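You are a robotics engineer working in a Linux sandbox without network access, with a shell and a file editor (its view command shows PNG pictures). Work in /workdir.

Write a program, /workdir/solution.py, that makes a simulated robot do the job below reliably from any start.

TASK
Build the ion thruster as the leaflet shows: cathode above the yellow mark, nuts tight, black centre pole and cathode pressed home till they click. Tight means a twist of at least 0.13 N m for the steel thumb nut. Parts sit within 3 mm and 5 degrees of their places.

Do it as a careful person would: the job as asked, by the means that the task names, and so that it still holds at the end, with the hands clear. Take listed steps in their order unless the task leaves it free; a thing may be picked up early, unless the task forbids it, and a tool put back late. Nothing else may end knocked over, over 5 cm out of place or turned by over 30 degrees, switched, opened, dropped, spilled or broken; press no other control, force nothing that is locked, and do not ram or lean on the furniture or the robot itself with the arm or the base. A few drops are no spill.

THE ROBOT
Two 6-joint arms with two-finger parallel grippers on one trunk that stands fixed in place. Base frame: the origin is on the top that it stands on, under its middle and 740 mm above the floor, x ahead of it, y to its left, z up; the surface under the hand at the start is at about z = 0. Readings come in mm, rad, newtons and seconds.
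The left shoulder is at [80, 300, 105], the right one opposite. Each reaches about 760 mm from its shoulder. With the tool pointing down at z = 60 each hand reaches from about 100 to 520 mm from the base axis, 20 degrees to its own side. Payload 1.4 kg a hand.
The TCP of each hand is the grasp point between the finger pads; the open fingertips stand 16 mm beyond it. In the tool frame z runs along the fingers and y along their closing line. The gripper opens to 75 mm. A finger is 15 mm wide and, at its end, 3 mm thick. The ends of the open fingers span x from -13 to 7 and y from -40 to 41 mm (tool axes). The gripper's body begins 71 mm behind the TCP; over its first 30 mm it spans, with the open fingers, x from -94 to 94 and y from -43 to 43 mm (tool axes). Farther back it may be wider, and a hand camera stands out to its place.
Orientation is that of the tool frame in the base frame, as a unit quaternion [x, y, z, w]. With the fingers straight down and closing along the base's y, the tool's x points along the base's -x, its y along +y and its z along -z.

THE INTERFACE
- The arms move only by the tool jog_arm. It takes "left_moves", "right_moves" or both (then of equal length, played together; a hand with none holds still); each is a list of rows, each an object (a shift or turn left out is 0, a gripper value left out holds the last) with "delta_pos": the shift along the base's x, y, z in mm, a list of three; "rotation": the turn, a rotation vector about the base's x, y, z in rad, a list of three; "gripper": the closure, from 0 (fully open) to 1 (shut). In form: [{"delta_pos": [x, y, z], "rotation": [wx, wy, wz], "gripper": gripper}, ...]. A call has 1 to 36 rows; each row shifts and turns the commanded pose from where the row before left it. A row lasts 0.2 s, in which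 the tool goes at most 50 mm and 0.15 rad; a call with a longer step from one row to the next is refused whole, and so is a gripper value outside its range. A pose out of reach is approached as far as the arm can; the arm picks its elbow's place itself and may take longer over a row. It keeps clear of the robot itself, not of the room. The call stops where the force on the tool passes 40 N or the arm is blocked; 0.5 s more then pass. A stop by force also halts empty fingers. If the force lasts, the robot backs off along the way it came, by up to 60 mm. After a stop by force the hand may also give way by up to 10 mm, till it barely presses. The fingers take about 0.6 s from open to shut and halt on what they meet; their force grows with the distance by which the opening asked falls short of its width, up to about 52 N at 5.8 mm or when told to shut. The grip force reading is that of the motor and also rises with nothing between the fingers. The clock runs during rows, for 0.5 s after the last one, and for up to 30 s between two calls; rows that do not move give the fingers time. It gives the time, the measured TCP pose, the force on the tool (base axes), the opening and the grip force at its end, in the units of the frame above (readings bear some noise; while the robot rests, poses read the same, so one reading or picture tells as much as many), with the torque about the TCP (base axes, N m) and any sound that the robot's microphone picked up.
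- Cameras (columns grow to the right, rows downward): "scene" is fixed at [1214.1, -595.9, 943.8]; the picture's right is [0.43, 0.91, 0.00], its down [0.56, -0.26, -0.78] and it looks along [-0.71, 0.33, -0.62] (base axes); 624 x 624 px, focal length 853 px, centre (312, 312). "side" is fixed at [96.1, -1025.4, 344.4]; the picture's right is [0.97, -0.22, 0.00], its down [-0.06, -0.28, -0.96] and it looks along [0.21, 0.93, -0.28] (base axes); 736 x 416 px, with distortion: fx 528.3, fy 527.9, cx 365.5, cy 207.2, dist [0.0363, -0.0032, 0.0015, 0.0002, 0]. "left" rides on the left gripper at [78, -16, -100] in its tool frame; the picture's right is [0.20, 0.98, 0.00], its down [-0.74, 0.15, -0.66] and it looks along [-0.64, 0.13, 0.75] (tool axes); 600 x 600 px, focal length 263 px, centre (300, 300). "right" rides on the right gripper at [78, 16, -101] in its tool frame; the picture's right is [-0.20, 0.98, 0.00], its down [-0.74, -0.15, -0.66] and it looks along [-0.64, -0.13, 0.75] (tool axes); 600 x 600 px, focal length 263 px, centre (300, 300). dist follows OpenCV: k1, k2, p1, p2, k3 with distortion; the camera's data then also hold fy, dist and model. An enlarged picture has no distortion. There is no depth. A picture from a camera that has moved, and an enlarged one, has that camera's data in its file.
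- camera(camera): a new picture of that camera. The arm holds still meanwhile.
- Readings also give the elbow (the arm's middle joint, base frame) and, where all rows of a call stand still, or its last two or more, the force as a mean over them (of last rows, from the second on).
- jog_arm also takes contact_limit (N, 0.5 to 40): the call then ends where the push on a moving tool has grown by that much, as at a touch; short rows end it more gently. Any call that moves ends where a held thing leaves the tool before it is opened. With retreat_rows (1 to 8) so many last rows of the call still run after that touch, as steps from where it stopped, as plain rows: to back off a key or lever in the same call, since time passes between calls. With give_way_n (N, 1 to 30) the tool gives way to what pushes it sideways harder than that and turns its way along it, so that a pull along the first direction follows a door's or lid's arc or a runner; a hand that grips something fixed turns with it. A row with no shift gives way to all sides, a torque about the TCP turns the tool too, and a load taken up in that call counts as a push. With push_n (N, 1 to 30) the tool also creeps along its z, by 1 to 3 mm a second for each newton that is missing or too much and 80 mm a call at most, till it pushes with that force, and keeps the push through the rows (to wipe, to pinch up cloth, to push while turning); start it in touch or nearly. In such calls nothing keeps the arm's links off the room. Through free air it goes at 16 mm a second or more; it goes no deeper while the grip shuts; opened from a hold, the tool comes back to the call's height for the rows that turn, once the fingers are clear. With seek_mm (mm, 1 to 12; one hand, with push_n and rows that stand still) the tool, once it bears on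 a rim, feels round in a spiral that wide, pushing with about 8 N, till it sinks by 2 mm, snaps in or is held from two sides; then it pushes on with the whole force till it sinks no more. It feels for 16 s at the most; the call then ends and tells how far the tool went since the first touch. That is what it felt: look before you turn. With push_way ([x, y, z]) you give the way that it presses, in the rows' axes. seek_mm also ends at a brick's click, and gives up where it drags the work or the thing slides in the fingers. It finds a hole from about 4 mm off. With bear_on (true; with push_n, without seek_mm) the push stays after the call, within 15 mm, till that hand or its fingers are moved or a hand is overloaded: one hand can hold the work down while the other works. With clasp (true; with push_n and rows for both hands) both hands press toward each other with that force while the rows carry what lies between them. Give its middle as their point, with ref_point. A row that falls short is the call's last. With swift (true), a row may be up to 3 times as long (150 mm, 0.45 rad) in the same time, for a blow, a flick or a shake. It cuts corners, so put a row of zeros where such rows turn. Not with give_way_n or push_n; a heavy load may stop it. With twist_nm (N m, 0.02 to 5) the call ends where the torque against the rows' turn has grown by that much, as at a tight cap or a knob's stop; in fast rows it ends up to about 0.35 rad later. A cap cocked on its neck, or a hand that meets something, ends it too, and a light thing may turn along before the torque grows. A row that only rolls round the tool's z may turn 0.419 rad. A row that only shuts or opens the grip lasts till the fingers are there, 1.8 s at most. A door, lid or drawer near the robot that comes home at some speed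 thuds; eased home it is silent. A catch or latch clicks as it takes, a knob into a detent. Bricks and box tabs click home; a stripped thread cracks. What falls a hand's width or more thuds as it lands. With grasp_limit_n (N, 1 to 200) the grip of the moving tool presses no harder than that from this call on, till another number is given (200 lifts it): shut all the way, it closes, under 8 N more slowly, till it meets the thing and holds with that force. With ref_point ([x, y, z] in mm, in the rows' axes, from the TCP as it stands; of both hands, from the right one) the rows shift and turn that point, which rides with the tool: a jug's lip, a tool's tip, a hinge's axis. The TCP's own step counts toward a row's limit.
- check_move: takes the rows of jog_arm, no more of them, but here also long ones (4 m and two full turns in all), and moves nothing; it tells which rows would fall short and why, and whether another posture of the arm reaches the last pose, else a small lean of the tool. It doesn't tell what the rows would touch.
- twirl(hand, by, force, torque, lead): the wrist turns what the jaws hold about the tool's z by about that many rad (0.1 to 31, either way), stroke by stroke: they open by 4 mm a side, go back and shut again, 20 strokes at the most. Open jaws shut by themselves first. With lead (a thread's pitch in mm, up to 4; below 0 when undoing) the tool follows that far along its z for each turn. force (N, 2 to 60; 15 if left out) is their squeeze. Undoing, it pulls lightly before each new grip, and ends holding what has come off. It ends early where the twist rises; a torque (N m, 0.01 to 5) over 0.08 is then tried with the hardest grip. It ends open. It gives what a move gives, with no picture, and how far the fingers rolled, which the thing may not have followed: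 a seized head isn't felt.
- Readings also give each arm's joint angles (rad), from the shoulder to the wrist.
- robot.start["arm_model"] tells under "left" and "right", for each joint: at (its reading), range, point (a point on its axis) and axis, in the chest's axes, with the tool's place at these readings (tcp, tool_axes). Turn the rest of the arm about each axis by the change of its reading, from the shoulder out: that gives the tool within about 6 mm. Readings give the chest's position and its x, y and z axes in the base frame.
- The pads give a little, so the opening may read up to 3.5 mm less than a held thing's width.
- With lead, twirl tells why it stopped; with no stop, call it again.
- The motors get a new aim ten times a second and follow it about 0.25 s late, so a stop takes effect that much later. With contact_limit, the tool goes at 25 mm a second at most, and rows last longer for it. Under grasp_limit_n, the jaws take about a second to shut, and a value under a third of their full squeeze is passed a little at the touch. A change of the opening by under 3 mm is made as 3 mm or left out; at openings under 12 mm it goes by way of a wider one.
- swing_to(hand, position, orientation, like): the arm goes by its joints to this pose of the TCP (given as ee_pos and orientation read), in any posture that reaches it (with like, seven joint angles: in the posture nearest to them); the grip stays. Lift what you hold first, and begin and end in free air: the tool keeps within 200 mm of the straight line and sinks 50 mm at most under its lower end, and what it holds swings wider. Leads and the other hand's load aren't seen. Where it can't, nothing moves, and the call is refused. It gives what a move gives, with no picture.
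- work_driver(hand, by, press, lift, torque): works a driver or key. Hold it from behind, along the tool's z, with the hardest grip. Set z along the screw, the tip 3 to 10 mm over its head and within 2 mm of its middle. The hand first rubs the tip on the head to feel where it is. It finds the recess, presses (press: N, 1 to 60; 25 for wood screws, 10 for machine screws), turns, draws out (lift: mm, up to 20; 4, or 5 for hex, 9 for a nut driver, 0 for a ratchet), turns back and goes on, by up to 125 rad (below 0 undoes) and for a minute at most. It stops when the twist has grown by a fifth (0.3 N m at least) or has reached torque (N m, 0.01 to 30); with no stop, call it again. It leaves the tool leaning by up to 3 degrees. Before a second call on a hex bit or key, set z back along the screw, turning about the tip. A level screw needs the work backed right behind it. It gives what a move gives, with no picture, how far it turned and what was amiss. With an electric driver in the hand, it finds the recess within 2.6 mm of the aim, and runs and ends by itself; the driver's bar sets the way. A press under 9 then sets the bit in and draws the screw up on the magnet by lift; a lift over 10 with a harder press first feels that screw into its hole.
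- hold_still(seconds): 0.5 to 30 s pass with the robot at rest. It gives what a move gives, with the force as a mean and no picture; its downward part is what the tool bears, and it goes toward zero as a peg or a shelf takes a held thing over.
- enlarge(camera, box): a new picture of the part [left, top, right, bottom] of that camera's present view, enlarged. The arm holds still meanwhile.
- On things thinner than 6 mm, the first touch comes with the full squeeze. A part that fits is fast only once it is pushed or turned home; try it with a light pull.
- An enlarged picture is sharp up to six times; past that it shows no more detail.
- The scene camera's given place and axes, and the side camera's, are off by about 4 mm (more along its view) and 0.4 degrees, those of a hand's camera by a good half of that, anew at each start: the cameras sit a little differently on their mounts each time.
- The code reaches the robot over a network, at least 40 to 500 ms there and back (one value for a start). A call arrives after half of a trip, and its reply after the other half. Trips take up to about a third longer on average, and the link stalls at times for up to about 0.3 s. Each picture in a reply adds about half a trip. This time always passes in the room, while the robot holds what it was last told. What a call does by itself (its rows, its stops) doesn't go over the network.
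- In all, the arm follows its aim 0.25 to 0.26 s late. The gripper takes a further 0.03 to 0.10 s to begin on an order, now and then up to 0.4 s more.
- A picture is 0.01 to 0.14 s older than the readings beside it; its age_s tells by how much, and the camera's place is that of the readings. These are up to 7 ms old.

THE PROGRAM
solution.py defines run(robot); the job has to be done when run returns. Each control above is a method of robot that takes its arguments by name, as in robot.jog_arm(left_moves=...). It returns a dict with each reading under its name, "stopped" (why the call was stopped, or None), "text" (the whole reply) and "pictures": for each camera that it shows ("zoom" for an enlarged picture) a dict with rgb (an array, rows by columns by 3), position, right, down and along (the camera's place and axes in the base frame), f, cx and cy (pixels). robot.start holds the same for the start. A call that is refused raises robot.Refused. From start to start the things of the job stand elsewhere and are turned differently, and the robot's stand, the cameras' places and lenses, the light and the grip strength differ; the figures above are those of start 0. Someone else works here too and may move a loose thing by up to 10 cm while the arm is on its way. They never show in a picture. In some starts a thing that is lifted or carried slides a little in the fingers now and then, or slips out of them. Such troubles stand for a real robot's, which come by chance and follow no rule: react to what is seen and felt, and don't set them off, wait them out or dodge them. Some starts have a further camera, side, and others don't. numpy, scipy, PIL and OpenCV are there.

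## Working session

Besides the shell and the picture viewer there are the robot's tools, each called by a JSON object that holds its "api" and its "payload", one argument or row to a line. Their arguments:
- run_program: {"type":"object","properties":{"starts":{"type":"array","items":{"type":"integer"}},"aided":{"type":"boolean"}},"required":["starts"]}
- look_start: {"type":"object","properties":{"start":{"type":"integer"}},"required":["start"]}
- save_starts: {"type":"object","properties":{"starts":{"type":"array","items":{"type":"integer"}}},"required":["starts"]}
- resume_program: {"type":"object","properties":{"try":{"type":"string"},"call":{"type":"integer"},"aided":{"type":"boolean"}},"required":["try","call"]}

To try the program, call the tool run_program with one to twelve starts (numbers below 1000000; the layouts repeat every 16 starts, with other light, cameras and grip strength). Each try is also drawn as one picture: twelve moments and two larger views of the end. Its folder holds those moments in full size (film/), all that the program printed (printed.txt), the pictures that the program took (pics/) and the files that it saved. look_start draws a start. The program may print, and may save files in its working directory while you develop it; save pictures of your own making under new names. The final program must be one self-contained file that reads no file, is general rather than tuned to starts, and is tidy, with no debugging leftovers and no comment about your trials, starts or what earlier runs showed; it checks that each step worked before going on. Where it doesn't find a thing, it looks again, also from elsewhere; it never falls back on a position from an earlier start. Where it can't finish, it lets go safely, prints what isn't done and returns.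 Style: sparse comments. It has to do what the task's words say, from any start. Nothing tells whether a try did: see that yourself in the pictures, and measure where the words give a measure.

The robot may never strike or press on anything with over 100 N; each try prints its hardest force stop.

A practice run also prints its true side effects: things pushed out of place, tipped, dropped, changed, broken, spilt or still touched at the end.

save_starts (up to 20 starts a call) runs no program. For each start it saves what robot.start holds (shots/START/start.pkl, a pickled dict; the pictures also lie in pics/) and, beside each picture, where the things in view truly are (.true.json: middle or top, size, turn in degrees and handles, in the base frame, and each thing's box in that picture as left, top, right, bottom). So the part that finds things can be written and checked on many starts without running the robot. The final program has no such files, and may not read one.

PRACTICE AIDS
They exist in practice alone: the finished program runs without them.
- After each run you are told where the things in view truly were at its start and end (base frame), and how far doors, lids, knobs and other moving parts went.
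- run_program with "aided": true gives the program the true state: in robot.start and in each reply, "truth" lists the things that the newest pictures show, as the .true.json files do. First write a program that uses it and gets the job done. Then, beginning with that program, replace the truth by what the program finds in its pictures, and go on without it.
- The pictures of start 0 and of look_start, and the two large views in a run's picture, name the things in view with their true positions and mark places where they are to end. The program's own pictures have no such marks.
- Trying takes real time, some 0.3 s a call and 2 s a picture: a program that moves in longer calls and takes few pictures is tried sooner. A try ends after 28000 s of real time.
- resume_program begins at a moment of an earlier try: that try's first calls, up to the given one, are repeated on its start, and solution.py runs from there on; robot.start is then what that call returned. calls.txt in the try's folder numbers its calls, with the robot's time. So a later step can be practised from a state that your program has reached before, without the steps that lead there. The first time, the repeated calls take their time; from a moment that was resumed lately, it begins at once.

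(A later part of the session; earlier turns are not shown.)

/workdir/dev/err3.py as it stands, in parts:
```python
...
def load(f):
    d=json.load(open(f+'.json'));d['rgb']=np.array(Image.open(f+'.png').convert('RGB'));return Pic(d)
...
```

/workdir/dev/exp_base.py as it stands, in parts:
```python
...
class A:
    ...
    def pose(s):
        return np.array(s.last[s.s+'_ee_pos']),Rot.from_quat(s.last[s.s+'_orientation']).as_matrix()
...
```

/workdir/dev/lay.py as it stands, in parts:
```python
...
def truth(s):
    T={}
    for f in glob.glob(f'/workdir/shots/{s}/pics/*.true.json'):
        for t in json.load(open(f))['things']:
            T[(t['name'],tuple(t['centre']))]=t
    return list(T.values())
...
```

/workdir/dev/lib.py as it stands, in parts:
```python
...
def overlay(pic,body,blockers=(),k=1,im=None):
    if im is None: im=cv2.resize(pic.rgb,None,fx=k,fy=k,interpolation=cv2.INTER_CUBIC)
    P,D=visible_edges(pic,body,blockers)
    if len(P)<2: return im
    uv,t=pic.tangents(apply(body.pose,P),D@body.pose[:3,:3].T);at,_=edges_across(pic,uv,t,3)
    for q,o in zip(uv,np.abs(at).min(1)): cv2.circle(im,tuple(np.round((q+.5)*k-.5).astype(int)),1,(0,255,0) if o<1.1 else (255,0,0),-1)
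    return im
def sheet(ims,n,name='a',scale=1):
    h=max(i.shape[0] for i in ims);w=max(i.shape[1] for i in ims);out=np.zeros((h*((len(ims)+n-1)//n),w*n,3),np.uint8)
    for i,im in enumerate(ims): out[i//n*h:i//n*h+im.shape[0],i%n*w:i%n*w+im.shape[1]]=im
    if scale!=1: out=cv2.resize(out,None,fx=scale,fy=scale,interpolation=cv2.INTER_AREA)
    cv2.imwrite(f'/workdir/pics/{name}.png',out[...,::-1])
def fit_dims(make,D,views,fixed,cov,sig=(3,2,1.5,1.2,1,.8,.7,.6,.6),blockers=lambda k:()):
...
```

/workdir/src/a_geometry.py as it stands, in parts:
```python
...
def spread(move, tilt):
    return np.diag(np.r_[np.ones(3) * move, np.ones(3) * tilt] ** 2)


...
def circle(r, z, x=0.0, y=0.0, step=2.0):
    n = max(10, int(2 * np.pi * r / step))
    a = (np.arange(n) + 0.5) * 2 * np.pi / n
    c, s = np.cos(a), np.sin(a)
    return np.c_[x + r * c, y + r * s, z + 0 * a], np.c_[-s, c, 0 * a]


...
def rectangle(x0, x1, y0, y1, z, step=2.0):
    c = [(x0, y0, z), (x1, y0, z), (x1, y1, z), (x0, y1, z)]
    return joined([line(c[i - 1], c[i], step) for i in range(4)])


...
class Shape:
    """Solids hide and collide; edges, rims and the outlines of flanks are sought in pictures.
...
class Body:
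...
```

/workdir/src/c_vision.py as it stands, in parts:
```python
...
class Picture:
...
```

```bash
cd /workdir; cat solution.py; cat dev/partdim2.py; cat dev/fixdim.py; cat dev/fixdim2.py; cat dev/fing3.py; cat dev/kin0.py; cat dev/lay.py; cat dev/err4.py; cat dev/exp_base.py
```

```text
import numpy as np, pickle
from scipy.spatial.transform import Rotation as Rot
np.set_printoptions(precision=2,suppress=True,linewidth=200)
DOWN=np.diag([-1.,1,-1])
def rz(a): return Rot.from_rotvec([0,0,a]).as_matrix()
def ry(a): return Rot.from_rotvec([0,a,0]).as_matrix()
def rx(a): return Rot.from_rotvec([a,0,0]).as_matrix()
class A:
    def __init__(s,robot,side):
        s.r=robot;s.s=side;s.last=robot.start;s.cp,s.cR=s.pose();s.log=[]
    def pose(s):
        return np.array(s.last[s.s+'_ee_pos']),Rot.from_quat(s.last[s.s+'_orientation']).as_matrix()
    def jog(s,rows,**k):
        s.last=s.r.jog_arm(**{s.s+'_moves':rows},**k)
        for r in rows:
            s.cp=s.cp+np.array(r.get('delta_pos',[0,0,0]));s.cR=Rot.from_rotvec(r.get('rotation',[0,0,0])).as_matrix()@s.cR
        return s.last
    def to(s,p,R=None,step=25,**k):
        R=s.cR if R is None else R
        d=np.array(p)-s.cp;w=Rot.from_matrix(R@s.cR.T).as_rotvec()
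        n=int(max(1,np.ceil(np.linalg.norm(d)/step),np.ceil(np.linalg.norm(w)/.12)))
        return s.jog([{'delta_pos':list(map(float,d/n)),'rotation':list(map(float,w/n))}]*n,**k)
    def show(s,tag=''):
        p,R=s.pose()
        print(tag,'t',s.last['time_s'],'cmd',s.cp,'err',p-s.cp,'rot',np.degrees(Rot.from_matrix(R@s.cR.T).as_rotvec()),'F',s.last[s.s+'_force'],'T',s.last[s.s+'_ft_torque'],'q',s.last[s.s+'_joint angles'],s.last['stopped'])
def run(robot):
    log=[]
    a=A(robot,'right');c=robot.start['pictures']['side']
    def go(a,p,R):
        a.cp,a.cR=a.pose();a.to(p,R);a.show()
    def zoom(P,h):
        d=np.array(P)-c['position'];zz=d@c['along'];u=c['f']*(d@c['right'])/zz+c['cx'];v=c['f']*(d@c['down'])/zz+c['cy']
        u=int(np.clip(u,h,736-h));v=int(np.clip(v,h,416-h))
        z=robot.enlarge(camera='side',box=[u-h,v-h,u+h,v+h])['pictures']['zoom']
        log.append(dict(last={k:v for k,v in a.last.items() if k!='pictures'},zoom=z))
    P=np.array([240,-600,150.]);v=c['position']-(P+[0,0,40]);az=np.arctan2(v[1],v[0]);el=np.arcsin(v[2]/np.linalg.norm(v))
    B=rz(az)@ry(-el)
    for roll in (np.pi/2,0):
        go(a,P,B@rz(roll)@DOWN)
        zoom(P+B@[0,0,25],60);zoom(P+B@[0,0,90],170)
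    a.jog([{'gripper':.7}]*3);zoom(P+B@[0,0,25],60)
    pickle.dump(log,open('fing0.pkl','wb'))
from lib import *
L=pickle.load(open('/workdir/runs/006_start3/parts3.pkl','rb'))
def cam(l,key='zoom'):
    s=l['side'];pic=Picture(l[key]);tcp=np.array(l['last'][s+'_ee_pos']);az=l['last'][s+'_joint angles'][0]*(1 if s=='right' else -1)
    w=np.array([-1.45,-4.4,2.]) if s=='right' else np.array([0,1.2,1.5])
    pic.pose=shift(*tcp)@yaw(az)@turn(*(w*DEG))@yaw(-az)@shift(*-tcp)@pic.pose;return pic
C=Cylinder
def tube(R,H,c,ri,ci,b): return Shape([C(R,0,H-2)],rims=[(R,H-c,1,1),(R-c,H,0,1),(ri+ci,H,0,1),(ri,H-ci,-1,1),(R,b,1,0)],flanks=[C(R,2,H-2)],step=1.03)
def channel(R,H,c,r1,c1,r2,c2,r3,c3,b,h2): return Shape([C(R,0,H-2)],rims=[(R,H-c,1,1),(R-c,H,0,1),(r1+c1,H,0,1),(r1,H-c1,-1,1),(r2,h2-c2,1,1),(r2-c2,h2,0,1),(r3+c3,h2,0,1),(r3,h2-c3,-1,1),(R,b,1,0)],flanks=[C(R,2,H-2)],step=1.03)
def coil(R,H,c,t,ri,ci,rw,b): return Shape([C(rw,0,H-2),C(R,H-t,H-1)],rims=[(R,H-c,1,1),(R,H-t,1,0),(ri+ci,H,0,1),(ri,H-ci,-1,1),(R,b,1,0)],flanks=[C(rw,3,H-3)],step=1.03)
def pole(R,H,c,b): return Shape([C(R,0,H-2)],rims=[(R,H-c,1,1),(R-c,H,0,1),(R,b,1,0)],flanks=[C(R,2,H-2)],step=.53)
def nut(R,H,rt,ri,ci,b,rc): return Shape([C(R-.3,5,H-2)],rims=[(rt,H,0,1),(ri+ci,H,0,1),(ri,H-ci,-1,1),(R-.2,b,1,0),(rc,0.3,1,0)],flanks=[C(R,6,H-2)],step=.53)
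def holder(R,H,r,ri,t): return Shape([C(R,0,t),C(r,0,H-1)],rims=[(R,t,0,1),(R,0,1,0),(r,H,0,1),(ri,H,0,1),(r,t,1,0)],flanks=[C(r,t+1,H-1)],step=1.03)
def plate(a,t,h,p,ph,x0,x1,by,H,br,bx,cc):
    return Shape([box(-a,a,-a,a,0,t),box(x0,x1,-by,by,0,H)],[joined([line((s*a,-42,z),(s*a,42,z)) for s in (1,-1) for z in (0,t)]+[line((-42,s*a,z),(42,s*a,z)) for s in (1,-1) for z in (0,t)]),circle(h,t),rectangle(x0,x1,-by,by,H,1.03),circle(br,H,bx,0,step=1.03)]+[circle(ph,t,p*i,p*j,step=1.03) for i,j in CORNERS]+[line((x,y,6),(x,y,22)) for x in (x0,x1) for y in (-by,by)])
def cath(r,H,r0,z0,z1,rc,zt,rt): return Shape([C(r0,0,z0),C(rc,z0,z1),C(r,z1,zt)],rims=[(r0,.5,1,0),(rc,z0,1,0),(rc,z1,1,1),(r,zt,1,1),(rt,H,0,1),(r,z1,1,0),(1.3,H,0,1)],flanks=[C(r0,1,z0-1),C(rc,z0+.3,z1-.3),C(r,z1+1,zt-1)],step=.53)
cov=spread(5,1.5*DEG);ims=[]
for make,D,ix,pose,fixed in (
 (tube,dict(R=24.5,H=18,c=1,ri=15.8,ci=1,b=1),(0,1),shift(375,-233,4),['R','H']),
 (channel,dict(R=28,H=48,c=.6,r1=25,c1=1,r2=15,c2=.8,r3=12,c3=.6,b=.6,h2=48),(10,11),shift(240,-222,4),['R','H']),
 (coil,dict(R=14,H=44,c=.2,t=1.5,ri=5.3,ci=.8,rw=13.4,b=.2),(14,15),shift(403,113,4),['R','H']),
 (coil,dict(R=11.5,H=38,c=.2,t=1.5,ri=5.3,ci=.8,rw=11,b=.2),(16,17),shift(406,188,4),['R','H']),
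 (pole,dict(R=11.5,H=16,c=1.2,b=.4),(6,7),shift(226,-303,4),['R','H']),
 (nut,dict(R=9,H=16,rt=8.4,ri=2.7,ci=.5,b=5,rc=6.5),(18,19),shift(325,114,4),['rt','H']),
 (holder,dict(R=19,H=24,r=10,ri=5.5,t=4),(8,9),shift(218,-371,4),['H','r']),
 (plate,dict(a=48,t=4,h=29,p=38.2,ph=3.2,x0=31,x1=48,by=9,H=24,br=5.2,bx=39.5,cc=2),(2,3,4,5),shift(343,-352,4)@yaw(-97*DEG),['a','t']),
 (cath,dict(r=6.5,H=52,r0=5,z0=15,z1=20,rc=8,zt=49,rt=3.8),(12,13),shift(272,-137,8)@yaw(188*DEG)@turn(0,92*DEG,0)@shift(0,0,-26),['H']),
 ):
    V=[]
    for i in ix:
        pic=cam(L[i]);f=fit(pic,Body('',make(**D),pose),cov,tries=6);V.append((pic,f.pose))
    sh,ps=fit_dims(make,D,V,fixed,spread(2,1*DEG))
    print('    ',[ (p[:3,3]-pose[:3,3],(p[:3,2]-pose[:3,2])/DEG) for p in ps][:2])
    ims.append(overlay(V[0][0],Body('',sh,ps[0])))
sheet(ims,3)
from core0 import *
import sys
L=pickle.load(open('../runs/005_start3/cal3.pkl','rb'))
D=dict(bx=85,by=70,bz=8,b0=0,dx=49.5,dz=33.5,sx=75.5,sy=60.5,sz=11.3,sr=4.5,si=2.2,yx0=56.5,yx1=82.5,yy=16,yz=8.1,p=38.4,pr=5,ph=77,tr=3,th=93,tip=96.3,tipr=1.5,ch=77,cr=3,cth=84,ctip=86.3,ctr=2,lx=40,ly0=-67,ly1=-53)
names=list(D)
def model(d,eye):
    g=dict(zip(names,d));E=[];tag=[]
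    def add(t,*e):
        for x in e:E.append(x);tag.extend([t]*len(x[0]))
    add('base',*rect(-g['bx'],g['bx'],-g['by'],g['by'],g['bz'],30))
    add('foot',*rect(-g['bx'],g['bx'],-g['by'],g['by'],g['b0'],10))
    add('deck',*rect(-g['dx'],g['dx'],-g['dx'],g['dx'],g['dz'],20))
    add('yel',*rect(g['yx0'],g['yx1'],-g['yy'],g['yy'],g['yz'],8))
    add('lab',*rect(-g['lx'],g['lx'],g['ly0'],g['ly1'],g['yz'],8))
    cy=[];bx=[((-g['bx']+.2,-g['by']+.2,0),(g['bx']-.2,g['by']-.2,g['bz']-.2)),((-g['dx']+.2,-g['dx']+.2,g['dz']-6),(g['dx']-.2,g['dx']-.2,g['dz']-.2))]
    for a in (1,-1):
        for b in (1,-1):
            add('screw',ring([a*g['sx'],b*g['sy'],g['sz']],g['sr'],10),ring([a*g['sx'],b*g['sy'],g['sz']],g['si'],8))
            c=np.array([a*g['p'],b*g['p']])
            add('post',*flanks(c,g['pr'],38,74,eye,8));add('stud',*flanks(c,g['tr'],80,91,eye,4))
            add('pring',ring([*c,g['ph']],g['pr'],12),ring([*c,g['dz']],g['pr'],12));add('tip',ring([*c,g['tip']],g['tipr'],6),ring([*c,g['th']],g['tr'],8))
            cy+=[(*c,g['pr']-.1,30,g['ph']-.1),(*c,g['tr']-.1,30,g['th']-.1)]
    c=np.zeros(2);add('post',*flanks(c,g['pr'],38,72,eye,8));add('cen',ring([0,0,g['ch']],g['pr'],12),ring([0,0,g['cth']],g['cr'],12),ring([0,0,g['ctip']],g['ctr'],8),*flanks(c,g['cr'],79,83,eye,2))
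    cy+=[(0,0,g['pr']-.1,30,g['ch']-.1),(0,0,g['cr']-.1,30,g['cth']-.1)]
    return np.vstack([e[0] for e in E]),np.vstack([e[1] for e in E]),cy,bx,np.array(tag)
def delta(e): return frame(rot(e[3:]/100),e[:3])
def corr(pic,M,d,R):
    eye=inv(M)[:3,3];P,T,cy,bx,tag=model(d,eye)
    uv=pic.px(app(M,P));t=pic.px(app(M,P+.1*T))-uv;t/=np.linalg.norm(t,axis=1)[:,None];n=np.c_[t[:,1],-t[:,0]]
    ok=~hidden(P,eye,cy,bx)&(uv.min(1)>3)&(uv.max(1)<596)
    off,st=search(pic,uv[ok],n[ok],R)
    return eye,P,ok,uv[ok],n[ok],off,tag
def fit(pic,M,d,scales):
    for R in scales:
        eye,P,ok,uv,n,off,tag=corr(pic,M,d,R);P=P[ok];e=np.zeros(6)
        f=lambda e:((pic.px(app(M@delta(e),P))-uv)*n).sum(1)
        J=np.array([(f(e+1e-3*k)-f(e))/1e-3 for k in np.eye(6)]).T
        for it in range(8):
            r=off-f(e)[:,None];r=r[np.arange(len(r)),np.abs(r).argmin(1)];c=R*(1-.06*it)
            w=np.maximum(1-(r/c)**2,0)**2
            e=e+np.linalg.solve(J.T@(J*w[:,None])+np.eye(6)*.01,J.T@(w*r))
        M=M@delta(e)
    return M,np.mean(np.abs(r)<1.)
def draw(pic,M,d,k=2):
    eye,P,ok,uv,n,off,tag=corr(pic,M,d,3);im=cv2.resize(pic.rgb,None,fx=k,fy=k,interpolation=cv2.INTER_CUBIC)
    for q,o in zip(uv,np.abs(off).min(1)): cv2.circle(im,tuple(np.round((q+.5)*k-.5).astype(int)),1,(0,255,0) if o<1 else (255,0,0),-1)
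    return im
if __name__=='__main__':
    d=np.array(list(D.values()),float);F=frame(rz(-1.66),[364.6,-53.4,0]);V=[]
    for i,l in enumerate(L):
        pic=Pic(l['pic']);best=(None,0)
        s=l['side'];tcp=np.array(l['last'][s+'_ee_pos']);az=l['last'][s+'_joint angles'][0]*(1 if s=='right' else -1)
        for a in (0,2,4,6):
          for b in (-2,0,2):
            E=frame(None,tcp)@frame(rz(az)@rot([np.radians(b),-np.radians(a),0])@rz(-az))@frame(None,-tcp)
            M,q=fit(pic,inv(E@pic.T)@F,d,(16,10,6,3,2))
            if q>best[1]:best=(M,q)
        z=Pic(l['zoom']);M,q=fit(z,best[0],d,(4,3,2));print(i,round(best[1],2),round(q,2),end=' | ')
        V.append((i,best[0],best[1],M,q))
    pickle.dump(V,open('V.pkl','wb'))
    cv2.imwrite('../pics/a.png',draw(Pic(L[0]['zoom']),V[0][3],d)[...,::-1])
from fixdim import *
V=pickle.load(open('V.pkl','rb'));d=np.array(list(D.values()),float)
use=[v for v in V if v[0] not in (29,35)]
pics=[Pic(L[v[0]]['zoom']) for v in use];Ms=[v[3] for v in use];nd=len(d)
for R in (6,5,4,3,3,2,2,1.5):
    H=np.eye(nd)*.01;g=np.zeros(nd);keep=[]
    for k,pic in enumerate(pics):
        Ms[k],q=fit(pic,Ms[k],d,(R,));M=Ms[k]
        eye,P,ok,uv,n,off,tag=corr(pic,M,d,R)
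        f=lambda e,dd:((pic.px(app(M@delta(e),model(dd,eye)[0][ok] if dd is not None else P[ok]))-uv)*n).sum(1)
        A=np.array([f(1e-3*u,None)/1e-3 for u in np.eye(6)]).T;B=np.array([f(np.zeros(6),d+1e-3*u)/1e-3 for u in np.eye(nd)]).T
        r=off[np.arange(len(off)),np.abs(off).argmin(1)];w=np.maximum(1-(r/R)**2,0)
        A*=w[:,None];B*=w[:,None];r=np.where(w>0,r*w,0)
        Q=np.linalg.qr(A)[0];B=B-Q@(Q.T@B);H+=B.T@B;g+=B.T@r
    for nme,val in (('bz',8),('bx',85)):
        i=names.index(nme);H[i,i]+=1e7;g[i]+=1e7*(val-d[i])
    d=d+np.linalg.solve(H,g)
print({k:float(round(v,2)) for k,v in zip(names,d)})
pickle.dump((d,[(v[0],M) for v,M in zip(use,Ms)]),open('V2.pkl','wb'))
cv2.imwrite('../pics/a.png',draw(pics[0],Ms[0],d)[...,::-1])
from core0 import *
def delta(e): return frame(rot(e[3:]/100),e[:3])
X0={'right':frame(rot(np.radians([-29.53,-36.26,96.77])),[78.22,15.05,-99.97]),'left':frame(rot(np.radians([-34.4,-27.97,74.72])),[78.87,-16.29,-101.84])}
# x,w at both ends of: outer lower, outer upper, back slope, front inner; then tip x, inner w
d0=np.array([6,3.2,6,6, 6,8.9,6,17.8, -8,0,-30,0.4, 6,0,6,.8, 6,0.])
def model(d,gap,eye):
    E=[]
    for s in (1,-1):
        y=lambda w:s*(gap/2+w)
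        E+=[line((d[0],y(d[1]),14),(d[2],y(d[3]),-3),12),line((d[4],y(d[5]),-15),(d[6],y(d[7]),-35),14),line((d[16],y(.5),16),(d[16],y(2.5),16),4)]
        if s*eye[1]<gap/2-3: E+=[line((d[8],y(d[9]),12),(d[10],y(d[11]),-11),16),line((d[16]-2,y(d[17]),16),(d[16]-9,y(d[17]),16),6)]
        elif s*eye[1]>gap/2 and gap>5: E+=[line((d[12],y(d[13]),13),(d[14],y(d[15]),-35),20)]
    return np.vstack([e[0] for e in E]),np.vstack([e[1] for e in E])
L=pickle.load(open('../runs/006_start3/parts3.pkl','rb'))
G={}
for l in L[20:26]: G.setdefault((3,l['side']),[]).append((Pic(l['zoom']),l['last'][l['side']+'_finger_gap']))
for s in range(16):
    st=pickle.load(open(f'../shots/{s}/start.pkl','rb'))
    for side in X0: G.setdefault((s,side),[]).append((Pic(st['pictures'][side]),st[side+'_finger_gap']))
print([g[1] for g in G[3,'right']])
d=d0.copy();es={k:np.zeros(6) for k in G};nd=len(d);PR=np.array([1.5,1.5,1.5,.3,.3,.3])
for it,R in enumerate((10,9,8,7,6,5,4,3,3,2,2,1.5,1.5,1,1,1)):
    H=np.eye(nd)*1;g=1*(d0-d);S={};tot=[]
    for k,obs in G.items():
        e=es[k];X=X0[k[1]];As=[np.diag(1/PR)];Bs=[np.zeros((6,nd))];rs=[-e/PR]
        for pic,gap in obs:
            z=pic.f/263;RR=R*z**.7
            pr=lambda e,d:pic.px(app(inv(X)@delta(e),model(d,gap,X[:3,3])[0]))
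            P,T=model(d,gap,X[:3,3]);uv=pr(e,d);t=pic.px(app(inv(X)@delta(e),P+.1*T))-uv;t/=np.linalg.norm(t,axis=1)[:,None];n=np.c_[t[:,1],-t[:,0]]
            off,stg=search(pic,uv,n,RR,K=1);r=off[:,0];w=np.maximum(1-(r/RR)**2,0)*(uv.min(1)>3)*(uv.max(1)<596)/.4;r=np.where(w>0,r,0)
            f=lambda e,d:((pr(e,d)-uv)*n).sum(1)
            As.append(w[:,None]*np.array([f(e+1e-3*u,d)/1e-3 for u in np.eye(6)]).T);Bs.append(w[:,None]*np.array([f(e,d+1e-3*u)/1e-3 for u in np.eye(nd)]).T);rs.append(w*r)
            if z>1: tot+=list(r[w>0])
        A,B,r=np.vstack(As),np.vstack(Bs),np.concatenate(rs);Q=np.linalg.qr(A)[0];B2=B-Q@(Q.T@B);H+=B2.T@B2;g+=B2.T@r;S[k]=A,B,r
    dd=np.linalg.solve(H,g)*(it>5);d=d+dd
    for k,(A,B,r) in S.items(): es[k]=es[k]+np.linalg.lstsq(A,r-B@dd,rcond=None)[0]
print(d,np.std(tot))
for side in X0:
    E=np.array([e for k,e in es.items() if k[1]==side]);print(side,E.mean(0),E.std(0),es[3,side])
ims=[]
for side in X0:
  for pic,gap in G[3,side][:3]:
    X=X0[side];im=pic.rgb.copy()
    for q in pic.px(app(inv(X)@delta(es[3,side]),model(d,gap,X[:3,3])[0])): cv2.circle(im,tuple(np.round(q).astype(int)),1,(255,0,0),-1)
    ims.append(im[100:500,60:540])
cv2.imwrite('../pics/a.png',np.vstack([np.hstack(ims[:3]),np.hstack(ims[3:])])[...,::-1])
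import numpy as np, pickle
from scipy.spatial.transform import Rotation as Rot
st=pickle.load(open('/workdir/shots/0/start.pkl','rb'))
class Kin:
    def __init__(s,m,chest):
        ix=[0,1,3,4,5,6]
        s.q0=np.array(m['at'])[ix]; s.lim=np.array(m['range'])[ix]
        s.pt=np.array(m['point'])[ix]+chest; a=np.array(m['axis'])[ix]; s.ax=a/np.linalg.norm(a,axis=1)[:,None]
        s.p0=np.array(m['tcp'])+chest; s.R0=Rot.from_matrix(np.array(m['tool_axes']).T).as_matrix()
    def fk(s,q):
        R=np.eye(3);t=np.zeros(3);A=[];P=[]
        for i in range(6):
            A.append(R@s.ax[i]);P.append(R@s.pt[i]+t)
            r=Rot.from_rotvec(s.ax[i]*(q[i]-s.q0[i])).as_matrix()
            t=t+R@(s.pt[i]-r@s.pt[i]);R=R@r
        p=R@s.p0+t;A=np.array(A);P=np.array(P)
        return p,R@s.R0,np.vstack([np.cross(A,p-P).T,A.T]),P
    def ik(s,p,R,q=None):
        q=s.q0.copy() if q is None else q.copy()
        for k in range(60):
            pp,RR,J,_=s.fk(q)
            e=np.r_[p-pp,200*Rot.from_matrix(R@RR.T).as_rotvec()];J=J*np.array([1,1,1,200,200,200])[:,None]
            if np.linalg.norm(e)<.01:break
            d=np.linalg.solve(J.T@J+100*np.eye(6),J.T@e);d*=min(1,.4/np.abs(d).max());q=q+d
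        return q,np.linalg.norm(e)
D=np.diag([-1.,1,-1])
if __name__=='__main__':
    k=Kin(st['arm_model']['right'],np.array([0,0,105.]))
    for z in (20,60,100,130,160,190,220,250):
        out=[]
        for r in (80,120,160,200,250,300,350,400,450,500,550,600):
            q,e=k.ik(np.array([60+r,-300,z]),D)
            ok=e<1 and np.all(q>=k.lim[:,0]) and np.all(q<=k.lim[:,1])
            out.append(f'{q[3]:5.2f}{"*" if ok else " "}' if e<1 else '  --  ')
        print(z,' '.join(out))
import json,glob,pickle,numpy as np,cv2
def truth(s):
    T={}
    for f in glob.glob(f'/workdir/shots/{s}/pics/*.true.json'):
        for t in json.load(open(f))['things']:
            T[(t['name'],tuple(t['centre']))]=t
    return list(T.values())
def proj(c,P):
    d=P-c['position'];z=d@c['along'];x=d@c['right']/z;y=d@c['down']/z
    if 'dist' in c:
        k1,k2,p1,p2,k3=c['dist'];r=x*x+y*y;g=1+k1*r+k2*r*r+k3*r**3
        x,y=x*g+2*p1*x*y+p2*(r+2*x*x),y*g+p1*(r+2*y*y)+2*p2*x*y
    return np.stack([c['f']*x+c['cx'],c.get('fy',c['f'])*y+c['cy']],-1),z
if __name__=='__main__':
    out=np.zeros((4*400,4*600,3),np.uint8)
    for s in range(16):
        st=pickle.load(open(f'/workdir/shots/{s}/start.pkl','rb'));c=st['pictures']['scene']
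        X,Y=np.meshgrid(750-2*np.arange(400),450-2*np.arange(600),indexing='ij')
        uv,z=proj(c,np.stack([X,Y,0*X+8],-1).astype(float))
        im=cv2.remap(c['rgb'],uv[...,0].astype('f')-.5,uv[...,1].astype('f')-.5,1)
        for y in (300,-300):
            cv2.circle(im,((450-y)//2,(750-60)//2),230,(255,0,0),1)
        for t in truth(s):
            cv2.circle(im,(int((450-t['centre'][1])/2),int((750-t['centre'][0])/2)),3,(255,0,255),-1)
        cv2.putText(im,str(s),(5,25),0,1,(255,255,0),2)
        out[s//4*400:s//4*400+400,s%4*600:s%4*600+600]=im
    cv2.imwrite('/workdir/pics/lay.png',cv2.resize(out[...,::-1],None,fx=.8,fy=.8,interpolation=cv2.INTER_AREA))
exec(open('err2.py').read().split('def res')[0])
def res(x,pr,show=False):
    F=frame(rz(x[2]),[x[0],x[1],x[3]]);out=[]
    for l,C,Tt,J,tau,sg,M,i in O:
        a=x[4+30*l:34+30*l];dq=np.radians(a[:6]+a[12:18]*tau+a[18:24]*sg);e=J@dq
        T=frame(rot(np.radians(a[27:30]))@rot(e[3:])@Tt[:3,:3],Tt[:3,3]+e[:3]+a[24:27])@frame(rot(np.radians(a[9:12])),a[6:9])
        Tm=F@M@inv(inv(Tt)@C)
        r=np.r_[Tm[:3,3]-T[:3,3],np.degrees(Rot.from_matrix(Tm[:3,:3]@T[:3,:3].T).as_rotvec())]
        if show:print(i,r)
        out+=list(r/[.3,.3,.3,.08,.08,.08])
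    for l in (0,1): out+=list(x[4+30*l:34+30*l]/np.repeat(pr,3))
    return np.r_[out,(x[:4]-[362,-49,np.radians(-94.6),0])/[2,2,.003,.2]]
n=1e-4
for name,pr in dict(joint_tool=[3,3,30,4,.3,.3,.3,.3,n,n],joint_base=[3,3,2,.3,.3,.3,.3,.3,30,n],tool_only=[.5,.5,4,4,.3,.3,.3,.3,n,n],world_rot=[.5,.5,4,.3,.3,.3,.3,.3,4,4],all=[3,3,30,4,.3,.3,.3,.3,30,4]).items():
    r=least_squares(res,np.r_[364,-53,-1.66,0,np.zeros(60)],args=(pr,),x_scale='jac')
    print(name,round(r.cost),r.x[:4],np.degrees(r.x[2]),(r.fun[:-64].reshape(-1,6)*[.3,.3,.3,.08,.08,.08]).std(0));print(r.x[4:].reshape(-1,30))
import numpy as np, pickle
from scipy.spatial.transform import Rotation as Rot
np.set_printoptions(precision=2,suppress=True,linewidth=200)
DOWN=np.diag([-1.,1,-1])
def rz(a): return Rot.from_rotvec([0,0,a]).as_matrix()
def ry(a): return Rot.from_rotvec([0,a,0]).as_matrix()
def rx(a): return Rot.from_rotvec([a,0,0]).as_matrix()
class A:
    def __init__(s,robot,side):
        s.r=robot;s.s=side;s.last=robot.start;s.cp,s.cR=s.pose();s.log=[]
    def pose(s):
        return np.array(s.last[s.s+'_ee_pos']),Rot.from_quat(s.last[s.s+'_orientation']).as_matrix()
    def jog(s,rows,**k):
        s.last=s.r.jog_arm(**{s.s+'_moves':rows},**k)
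        for r in rows:
            s.cp=s.cp+np.array(r.get('delta_pos',[0,0,0]));s.cR=Rot.from_rotvec(r.get('rotation',[0,0,0])).as_matrix()@s.cR
        return s.last
    def to(s,p,R=None,step=25,**k):
        R=s.cR if R is None else R
        d=np.array(p)-s.cp;w=Rot.from_matrix(R@s.cR.T).as_rotvec()
        n=int(max(1,np.ceil(np.linalg.norm(d)/step),np.ceil(np.linalg.norm(w)/.12)))
        return s.jog([{'delta_pos':list(map(float,d/n)),'rotation':list(map(float,w/n))}]*n,**k)
    def show(s,tag=''):
        p,R=s.pose()
        print(tag,'t',s.last['time_s'],'cmd',s.cp,'err',p-s.cp,'rot',np.degrees(Rot.from_matrix(R@s.cR.T).as_rotvec()),'F',s.last[s.s+'_force'],'T',s.last[s.s+'_ft_torque'],'q',s.last[s.s+'_joint angles'],s.last['stopped'])
```

View /workdir/start0/pics/000_scene.png

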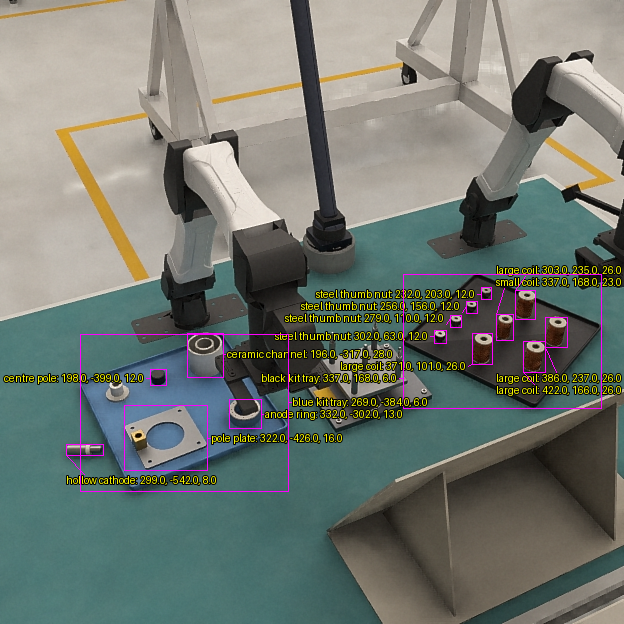

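```bash
cd /workdir/dev; python lay.py; python - <<'E'
from lay import *
for s in range(16):
    print(s,' | '.join(f"{t['name'].split()[-1][:4]} {t['centre'][0]:.0f},{t['centre'][1]:.0f}" for t in sorted(truth(s),key=lambda t:t['name'])))
print(truth(0)[0])
st=pickle.load(open('/workdir/shots/0/start.pkl','rb'))
print(st['arm_model']); print(st.keys())
E
```

```text
0 ring 332,-302 | tray 337,168 | tray 269,-384 | pole 198,-399 | chan 196,-317 | cath 299,-542 | coil 303,235 | coil 371,101 | coil 386,237 | coil 422,166 | plat 322,-426 | coil 337,168 | nut 232,203 | nut 256,156 | nut 279,110 | nut 302,63
1 ring 542,-281 | tray 508,-379 | hold 470,-478 | pole 445,-415 | chan 418,-337 | cath 622,-289 | coil 171,120 | coil 298,40 | coil 241,165 | coil 309,122 | plat 571,-402 | coil 235,80 | nut 127,56 | nut 171,28 | nut 215,0 | nut 259,-28
2 ring 501,-461 | tray 443,-548 | hold 383,-633 | pole 373,-567 | chan 366,-485 | cath 366,-653 | coil 215,0 | coil 275,-137 | coil 297,-2 | coil 330,-75 | plat 498,-586 | coil 245,-69 | nut 142,-29 | nut 163,-76 | nut 184,-124 | nut 205,-171
3 ring 375,-233 | tray 406,188 | tray 298,-302 | pole 226,-303 | chan 240,-222 | cath 272,-137 | coil 409,263 | coil 403,113 | coil 483,225 | coil 479,145 | plat 343,-352 | coil 406,188 | nut 331,270 | nut 329,218 | nut 327,166 | nut 325,114
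4 ring 457,-384 | tray 360,-421 | hold 260,-457 | pole 292,-397 | chan 333,-326 | cath 426,-337 | coil 427,152 | coil 401,4 | coil 495,104 | coil 481,25 | plat 383,-484 | coil 414,78 | nut 351,168 | nut 342,117 | nut 333,66 | nut 323,15
5 ring 383,-228 | tray 312,240 | tray 303,-294 | pole 231,-293 | chan 248,-212 | cath 187,-77 | coil 312,315 | coil 313,165 | coil 387,280 | coil 388,200 | plat 346,-347 | coil 312,240 | nut 234,317 | nut 234,265 | nut 235,213 | nut 235,161
6 ring 400,-348 | tray 346,-436 | pole 277,-458 | chan 267,-377 | cath 143,-378 | coil 371,133 | coil 354,-16 | coil 442,90 | coil 432,10 | leaf 642,-216 | plat 403,-472 | coil 363,59 | nut 294,145 | nut 288,93 | nut 282,42 | nut 276,-10
7 ring 498,-224 | tray 431,211 | tray 447,-314 | pole 378,-338 | chan 366,-257 | cath 236,-218 | coil 437,286 | coil 425,136 | coil 509,245 | coil 502,165 | plat 505,-348 | coil 431,211 | nut 359,295 | nut 355,243 | nut 351,192 | nut 347,140
8 ring 375,-220 | tray 290,224 | tray 348,-320 | pole 288,-361 | chan 256,-286 | cath 177,-94 | coil 276,298 | coil 303,150 | coil 356,277 | coil 371,198 | plat 413,-339 | coil 290,224 | nut 199,287 | nut 208,235 | nut 218,184 | nut 227,133
9 ring 383,-224 | tray 319,196 | tray 315,-302 | pole 243,-312 | chan 247,-230 | cath 364,-158 | coil 316,271 | coil 322,121 | coil 392,239 | coil 396,159 | plat 365,-347 | coil 319,196 | nut 238,270 | nut 240,218 | nut 242,166 | nut 245,114
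10 ring 406,-384 | tray 335,141 | tray 313,-429 | pole 242,-410 | chan 278,-336 | cath 225,-180 | coil 357,213 | coil 314,69 | coil 418,158 | coil 395,81 | plat 341,-490 | coil 335,141 | nut 283,238 | nut 268,188 | nut 253,138 | nut 238,89
11 ring 352,-457 | tray 261,-505 | hold 165,-552 | pole 190,-489 | chan 223,-414 | cath 369,-501 | coil 341,102 | coil 269,-30 | coil 390,36 | coil 352,-35 | plat 291,-566 | coil 305,36 | nut 273,142 | nut 249,96 | nut 224,50 | nut 199,4
12 ring 345,-473 | tray 251,-517 | pole 181,-497 | chan 218,-423 | cath 211,-552 | coil 251,84 | coil 307,-56 | coil 334,79 | coil 363,5 | leaf 653,-266 | plat 279,-578 | coil 279,14 | nut 178,58 | nut 197,9 | nut 216,-39 | nut 235,-87
13 ring 431,-301 | tray 416,160 | tray 364,-379 | pole 292,-390 | chan 295,-308 | cath 246,-179 | coil 412,234 | coil 421,85 | coil 489,204 | coil 494,124 | plat 414,-424 | coil 416,160 | nut 334,233 | nut 337,181 | nut 340,129 | nut 344,77
14 ring 460,-120 | tray 332,284 | hold 329,-283 | pole 325,-215 | chan 325,-133 | cath 203,-258 | coil 330,359 | coil 335,209 | coil 406,327 | coil 408,247 | plat 449,-243 | coil 332,284 | nut 252,360 | nut 253,308 | nut 255,256 | nut 257,204
15 ring 366,-317 | tray 376,96 | tray 276,-368 | pole 205,-354 | chan 235,-278 | cath 167,-394 | coil 402,166 | coil 349,25 | coil 460,107 | coil 432,32 | plat 309,-427 | coil 376,96 | nut 331,196 | nut 312,147 | nut 294,99 | nut 275,50
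{'name': 'small coil', 'centre': [337.0, 168.0, 23.0], 'size': [23.0, 23.0, 38.0], 'yaw': -63.0, 'tilt': 0, 'foot_top_z': [4.0, 42.0], 'box': [57, 8, 140, 70]}
{'left': {'at': [0.00471, 0.43546, 0.0, 1.25559, 1.45002, 1.56661, 0.00628], 'range': [[-2.58309, 3.01942], [-1.53589, 2.05949], [0.0, 0.0], [0.03491, 3.05433], [-1.53589, 1.53589], [0.03491, 3.10669], [-2.05949, 2.05949]], 'point': [[60.0, 300.0, -40.9], [80.0, 299.9, 0.0], [80.0, 299.9, 0.0], [191.4, 299.3, 239.4], [441.8, 298.2, 269.6], [481.3, 298.0, 195.6], [441.8, 298.0, 160.3]], 'axis': [[0.0, 0.0, -1.0], [0.0048, 1.0, 0.0], [0.0, 0.0, 0.0], [0.0048, 1.0, 0.0], [0.0048, 1.0, 0.0], [1.0, -0.0048, 0.0006], [-0.0005, 0.0042, 1.0]], 'slides': [False, False, False, False, False, False, False], 'tcp': [397.9, 297.4, 29.3], 'tool_axes': [[-1.0, -0.0015, -0.0005], [-0.0014, 1.0, -0.0042], [0.0005, -0.0042, -1.0]]}, 'right': {'at': [0.00454, 0.43511, 0.0, 1.27112, 1.431, 1.56748, 0.00628], 'range': [[-2.58309, 3.01942], [-1.53589, 2.05949], [0.0, 0.0], [0.03491, 3.05433], [-1.53589, 1.53589], [0.03491, 3.10669], [-2.05949, 2.05949]], 'point': [[60.0, -300.0, -40.9], [80.0, -299.9, 0.0], [80.0, -299.9, 0.0], [191.3, -299.4, 239.4], [442.1, -298.2, 265.8], [482.0, -298.1, 192.0], [442.6, -298.1, 156.5]], 'axis': [[0.0, 0.0, 1.0], [-0.0045, 1.0, 0.0], [0.0, 0.0, 0.0], [-0.0045, 1.0, 0.0], [-0.0045, 1.0, 0.0], [-1.0, -0.0045, -0.0044], [0.0044, 0.0033, -1.0]], 'slides': [False, False, False, False, False, False, False], 'tcp': [399.2, -297.6, 25.3], 'tool_axes': [[-1.0, 0.0017, -0.0044], [0.0017, 1.0, 0.0033], [0.0044, 0.0033, -1.0]]}}
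dict_keys(['stopped', 'text', 'time_s', 'left_ee_pos', 'left_orientation', 'left_force', 'left_ft_torque', 'left_finger_gap', 'left_grasp_force', 'left_joint angles', 'left_elbow', 'right_ee_pos', 'right_orientation', 'right_force', 'right_ft_torque', 'right_finger_gap', 'right_grasp_force', 'right_joint angles', 'right_elbow', 'chest position', 'chest axes', 'pictures', 'arm_model'])
```

View /workdir/pics/lay.png

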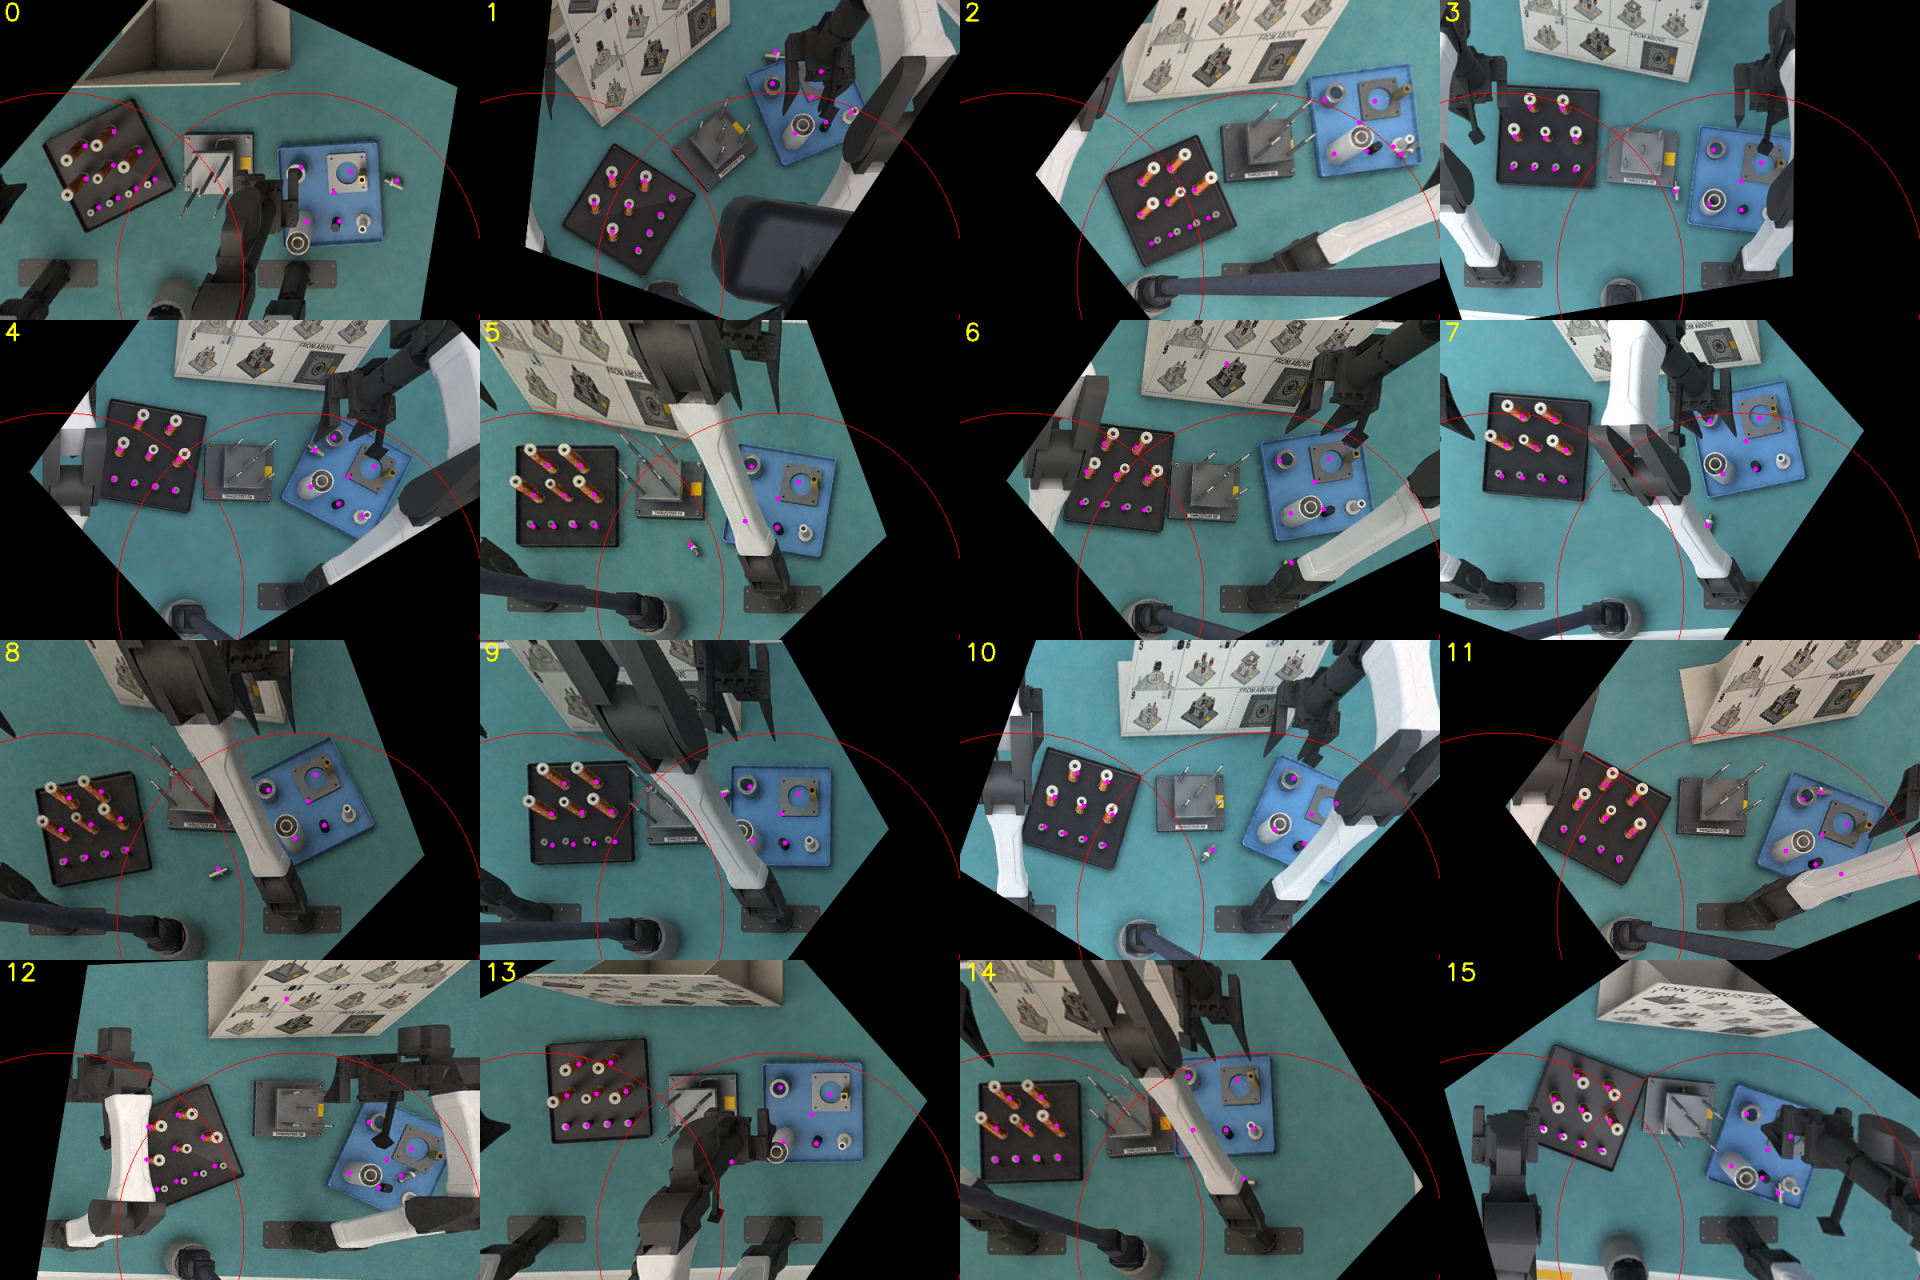

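```bash
cd /workdir/dev; cat > fixdim3.py <<'E'
from lib import *
L=pickle.load(open('/workdir/runs/005_start3/cal3.pkl','rb'))
d,V=pickle.load(open('V2.pkl','rb'))
C=Cylinder
def fixture(bx,by,bz,dx,dz,sx,sy,sz,sr,si,y0,y1,yy,yz,p,pr,ph,pt,tr,th,tip,tipr,cr,cth,ctip,ctr,lx,l0,l1):
    posts=[(p*i,p*j) for i,j in CORNERS]
    sol=[box(-bx,bx,-by,by,0,bz-.3),box(-dx,dx,-dx,dx,30,dz-.3)]+[C(pr,30,ph-1,*q) for q in posts+[(0,0)]]+[C(tr,30,th-1,*q) for q in posts]+[C(cr,30,cth-1)]
    E=[rectangle(-bx,bx,-by,by,bz,5.1),rectangle(-dx,dx,-dx,dx,dz,4.1),rectangle(y0,y1,-yy,yy,yz,3.1),rectangle(-lx,lx,l0,l1,yz,5.1)]
    for i,j in CORNERS: E+=[circle(sr,sz,sx*i,sy*j,2.3),circle(si,sz,sx*i,sy*j),circle(tipr,tip,p*i,p*j),circle(pt,80,p*i,p*j,2.3)]
    E+=[circle(ctr,ctip),circle(pt,80,step=2.3)]
    fl=[C(pr,38,77,*q) for q in posts+[(0,0)]]+[C(tr,82,94,*q) for q in posts]+[C(cr,81,87)]
    return Shape(sol,E,flanks=fl,step=4.1)
D=dict(bx=84.3,by=69.4,bz=9.8,dx=49.2,dz=36,sx=75.1,sy=60,sz=12.1,sr=4.3,si=2.1,y0=56.1,y1=82,yy=16,yz=10,p=38,pr=5,ph=79,pt=4.2,tr=2.5,th=95.9,tip=98,tipr=1.2,cr=3,cth=87,ctip=88,ctr=1.9,lx=39.3,l0=-67,l1=-54)
views=[]
for i,M in V[::1]:
    pic=Picture(L[i]['zoom']);views.append((pic,pic.pose@M))
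t=time.time()
sh,ps=fit_dims(fixture,D,views,['p','yz'],spread(3,2*DEG),sig=(2,1.5,1.2,1,.8,.7,.6,.6))
print(time.time()-t)
sheet([overlay(views[k][0],Body('',sh,ps[k]),k=2) for k in (0,)],1)
pickle.dump([(i,inv(v[0].pose)@p) for (i,_),v,p in zip(V,views,ps)],open('V3.pkl','wb'))
E
python fixdim3.py
```

```text
{'bx': 84.52, 'by': 69.56, 'bz': 7.66, 'dx': 49.33, 'dz': 35.37, 'sx': 74.98, 'sy': 59.98, 'sz': 12.18, 'sr': 4.27, 'si': 2.12, 'y0': 56.18, 'y1': 82.04, 'yy': 15.96, 'yz': 10.0, 'p': 38.0, 'pr': 4.97, 'ph': 79.0, 'pt': 3.46, 'tr': 2.48, 'th': 95.9, 'tip': 98.0, 'tipr': 1.18, 'cr': 3.02, 'cth': 87.0, 'ctip': 88.11, 'ctr': 2.0, 'lx': 39.01, 'l0': -66.92, 'l1': -53.34} [0.79 0.79 0.78 0.79 0.79 0.84 0.79 0.91 0.79 0.81 0.79 0.84 0.8  0.83 0.86 0.86 0.77 0.83 0.84 0.87 0.84 0.88 0.82 0.89 0.82 0.81 0.87 0.88 0.76 0.82 0.86 0.88 0.9  0.86 0.8 ]
17.50761914253235
```

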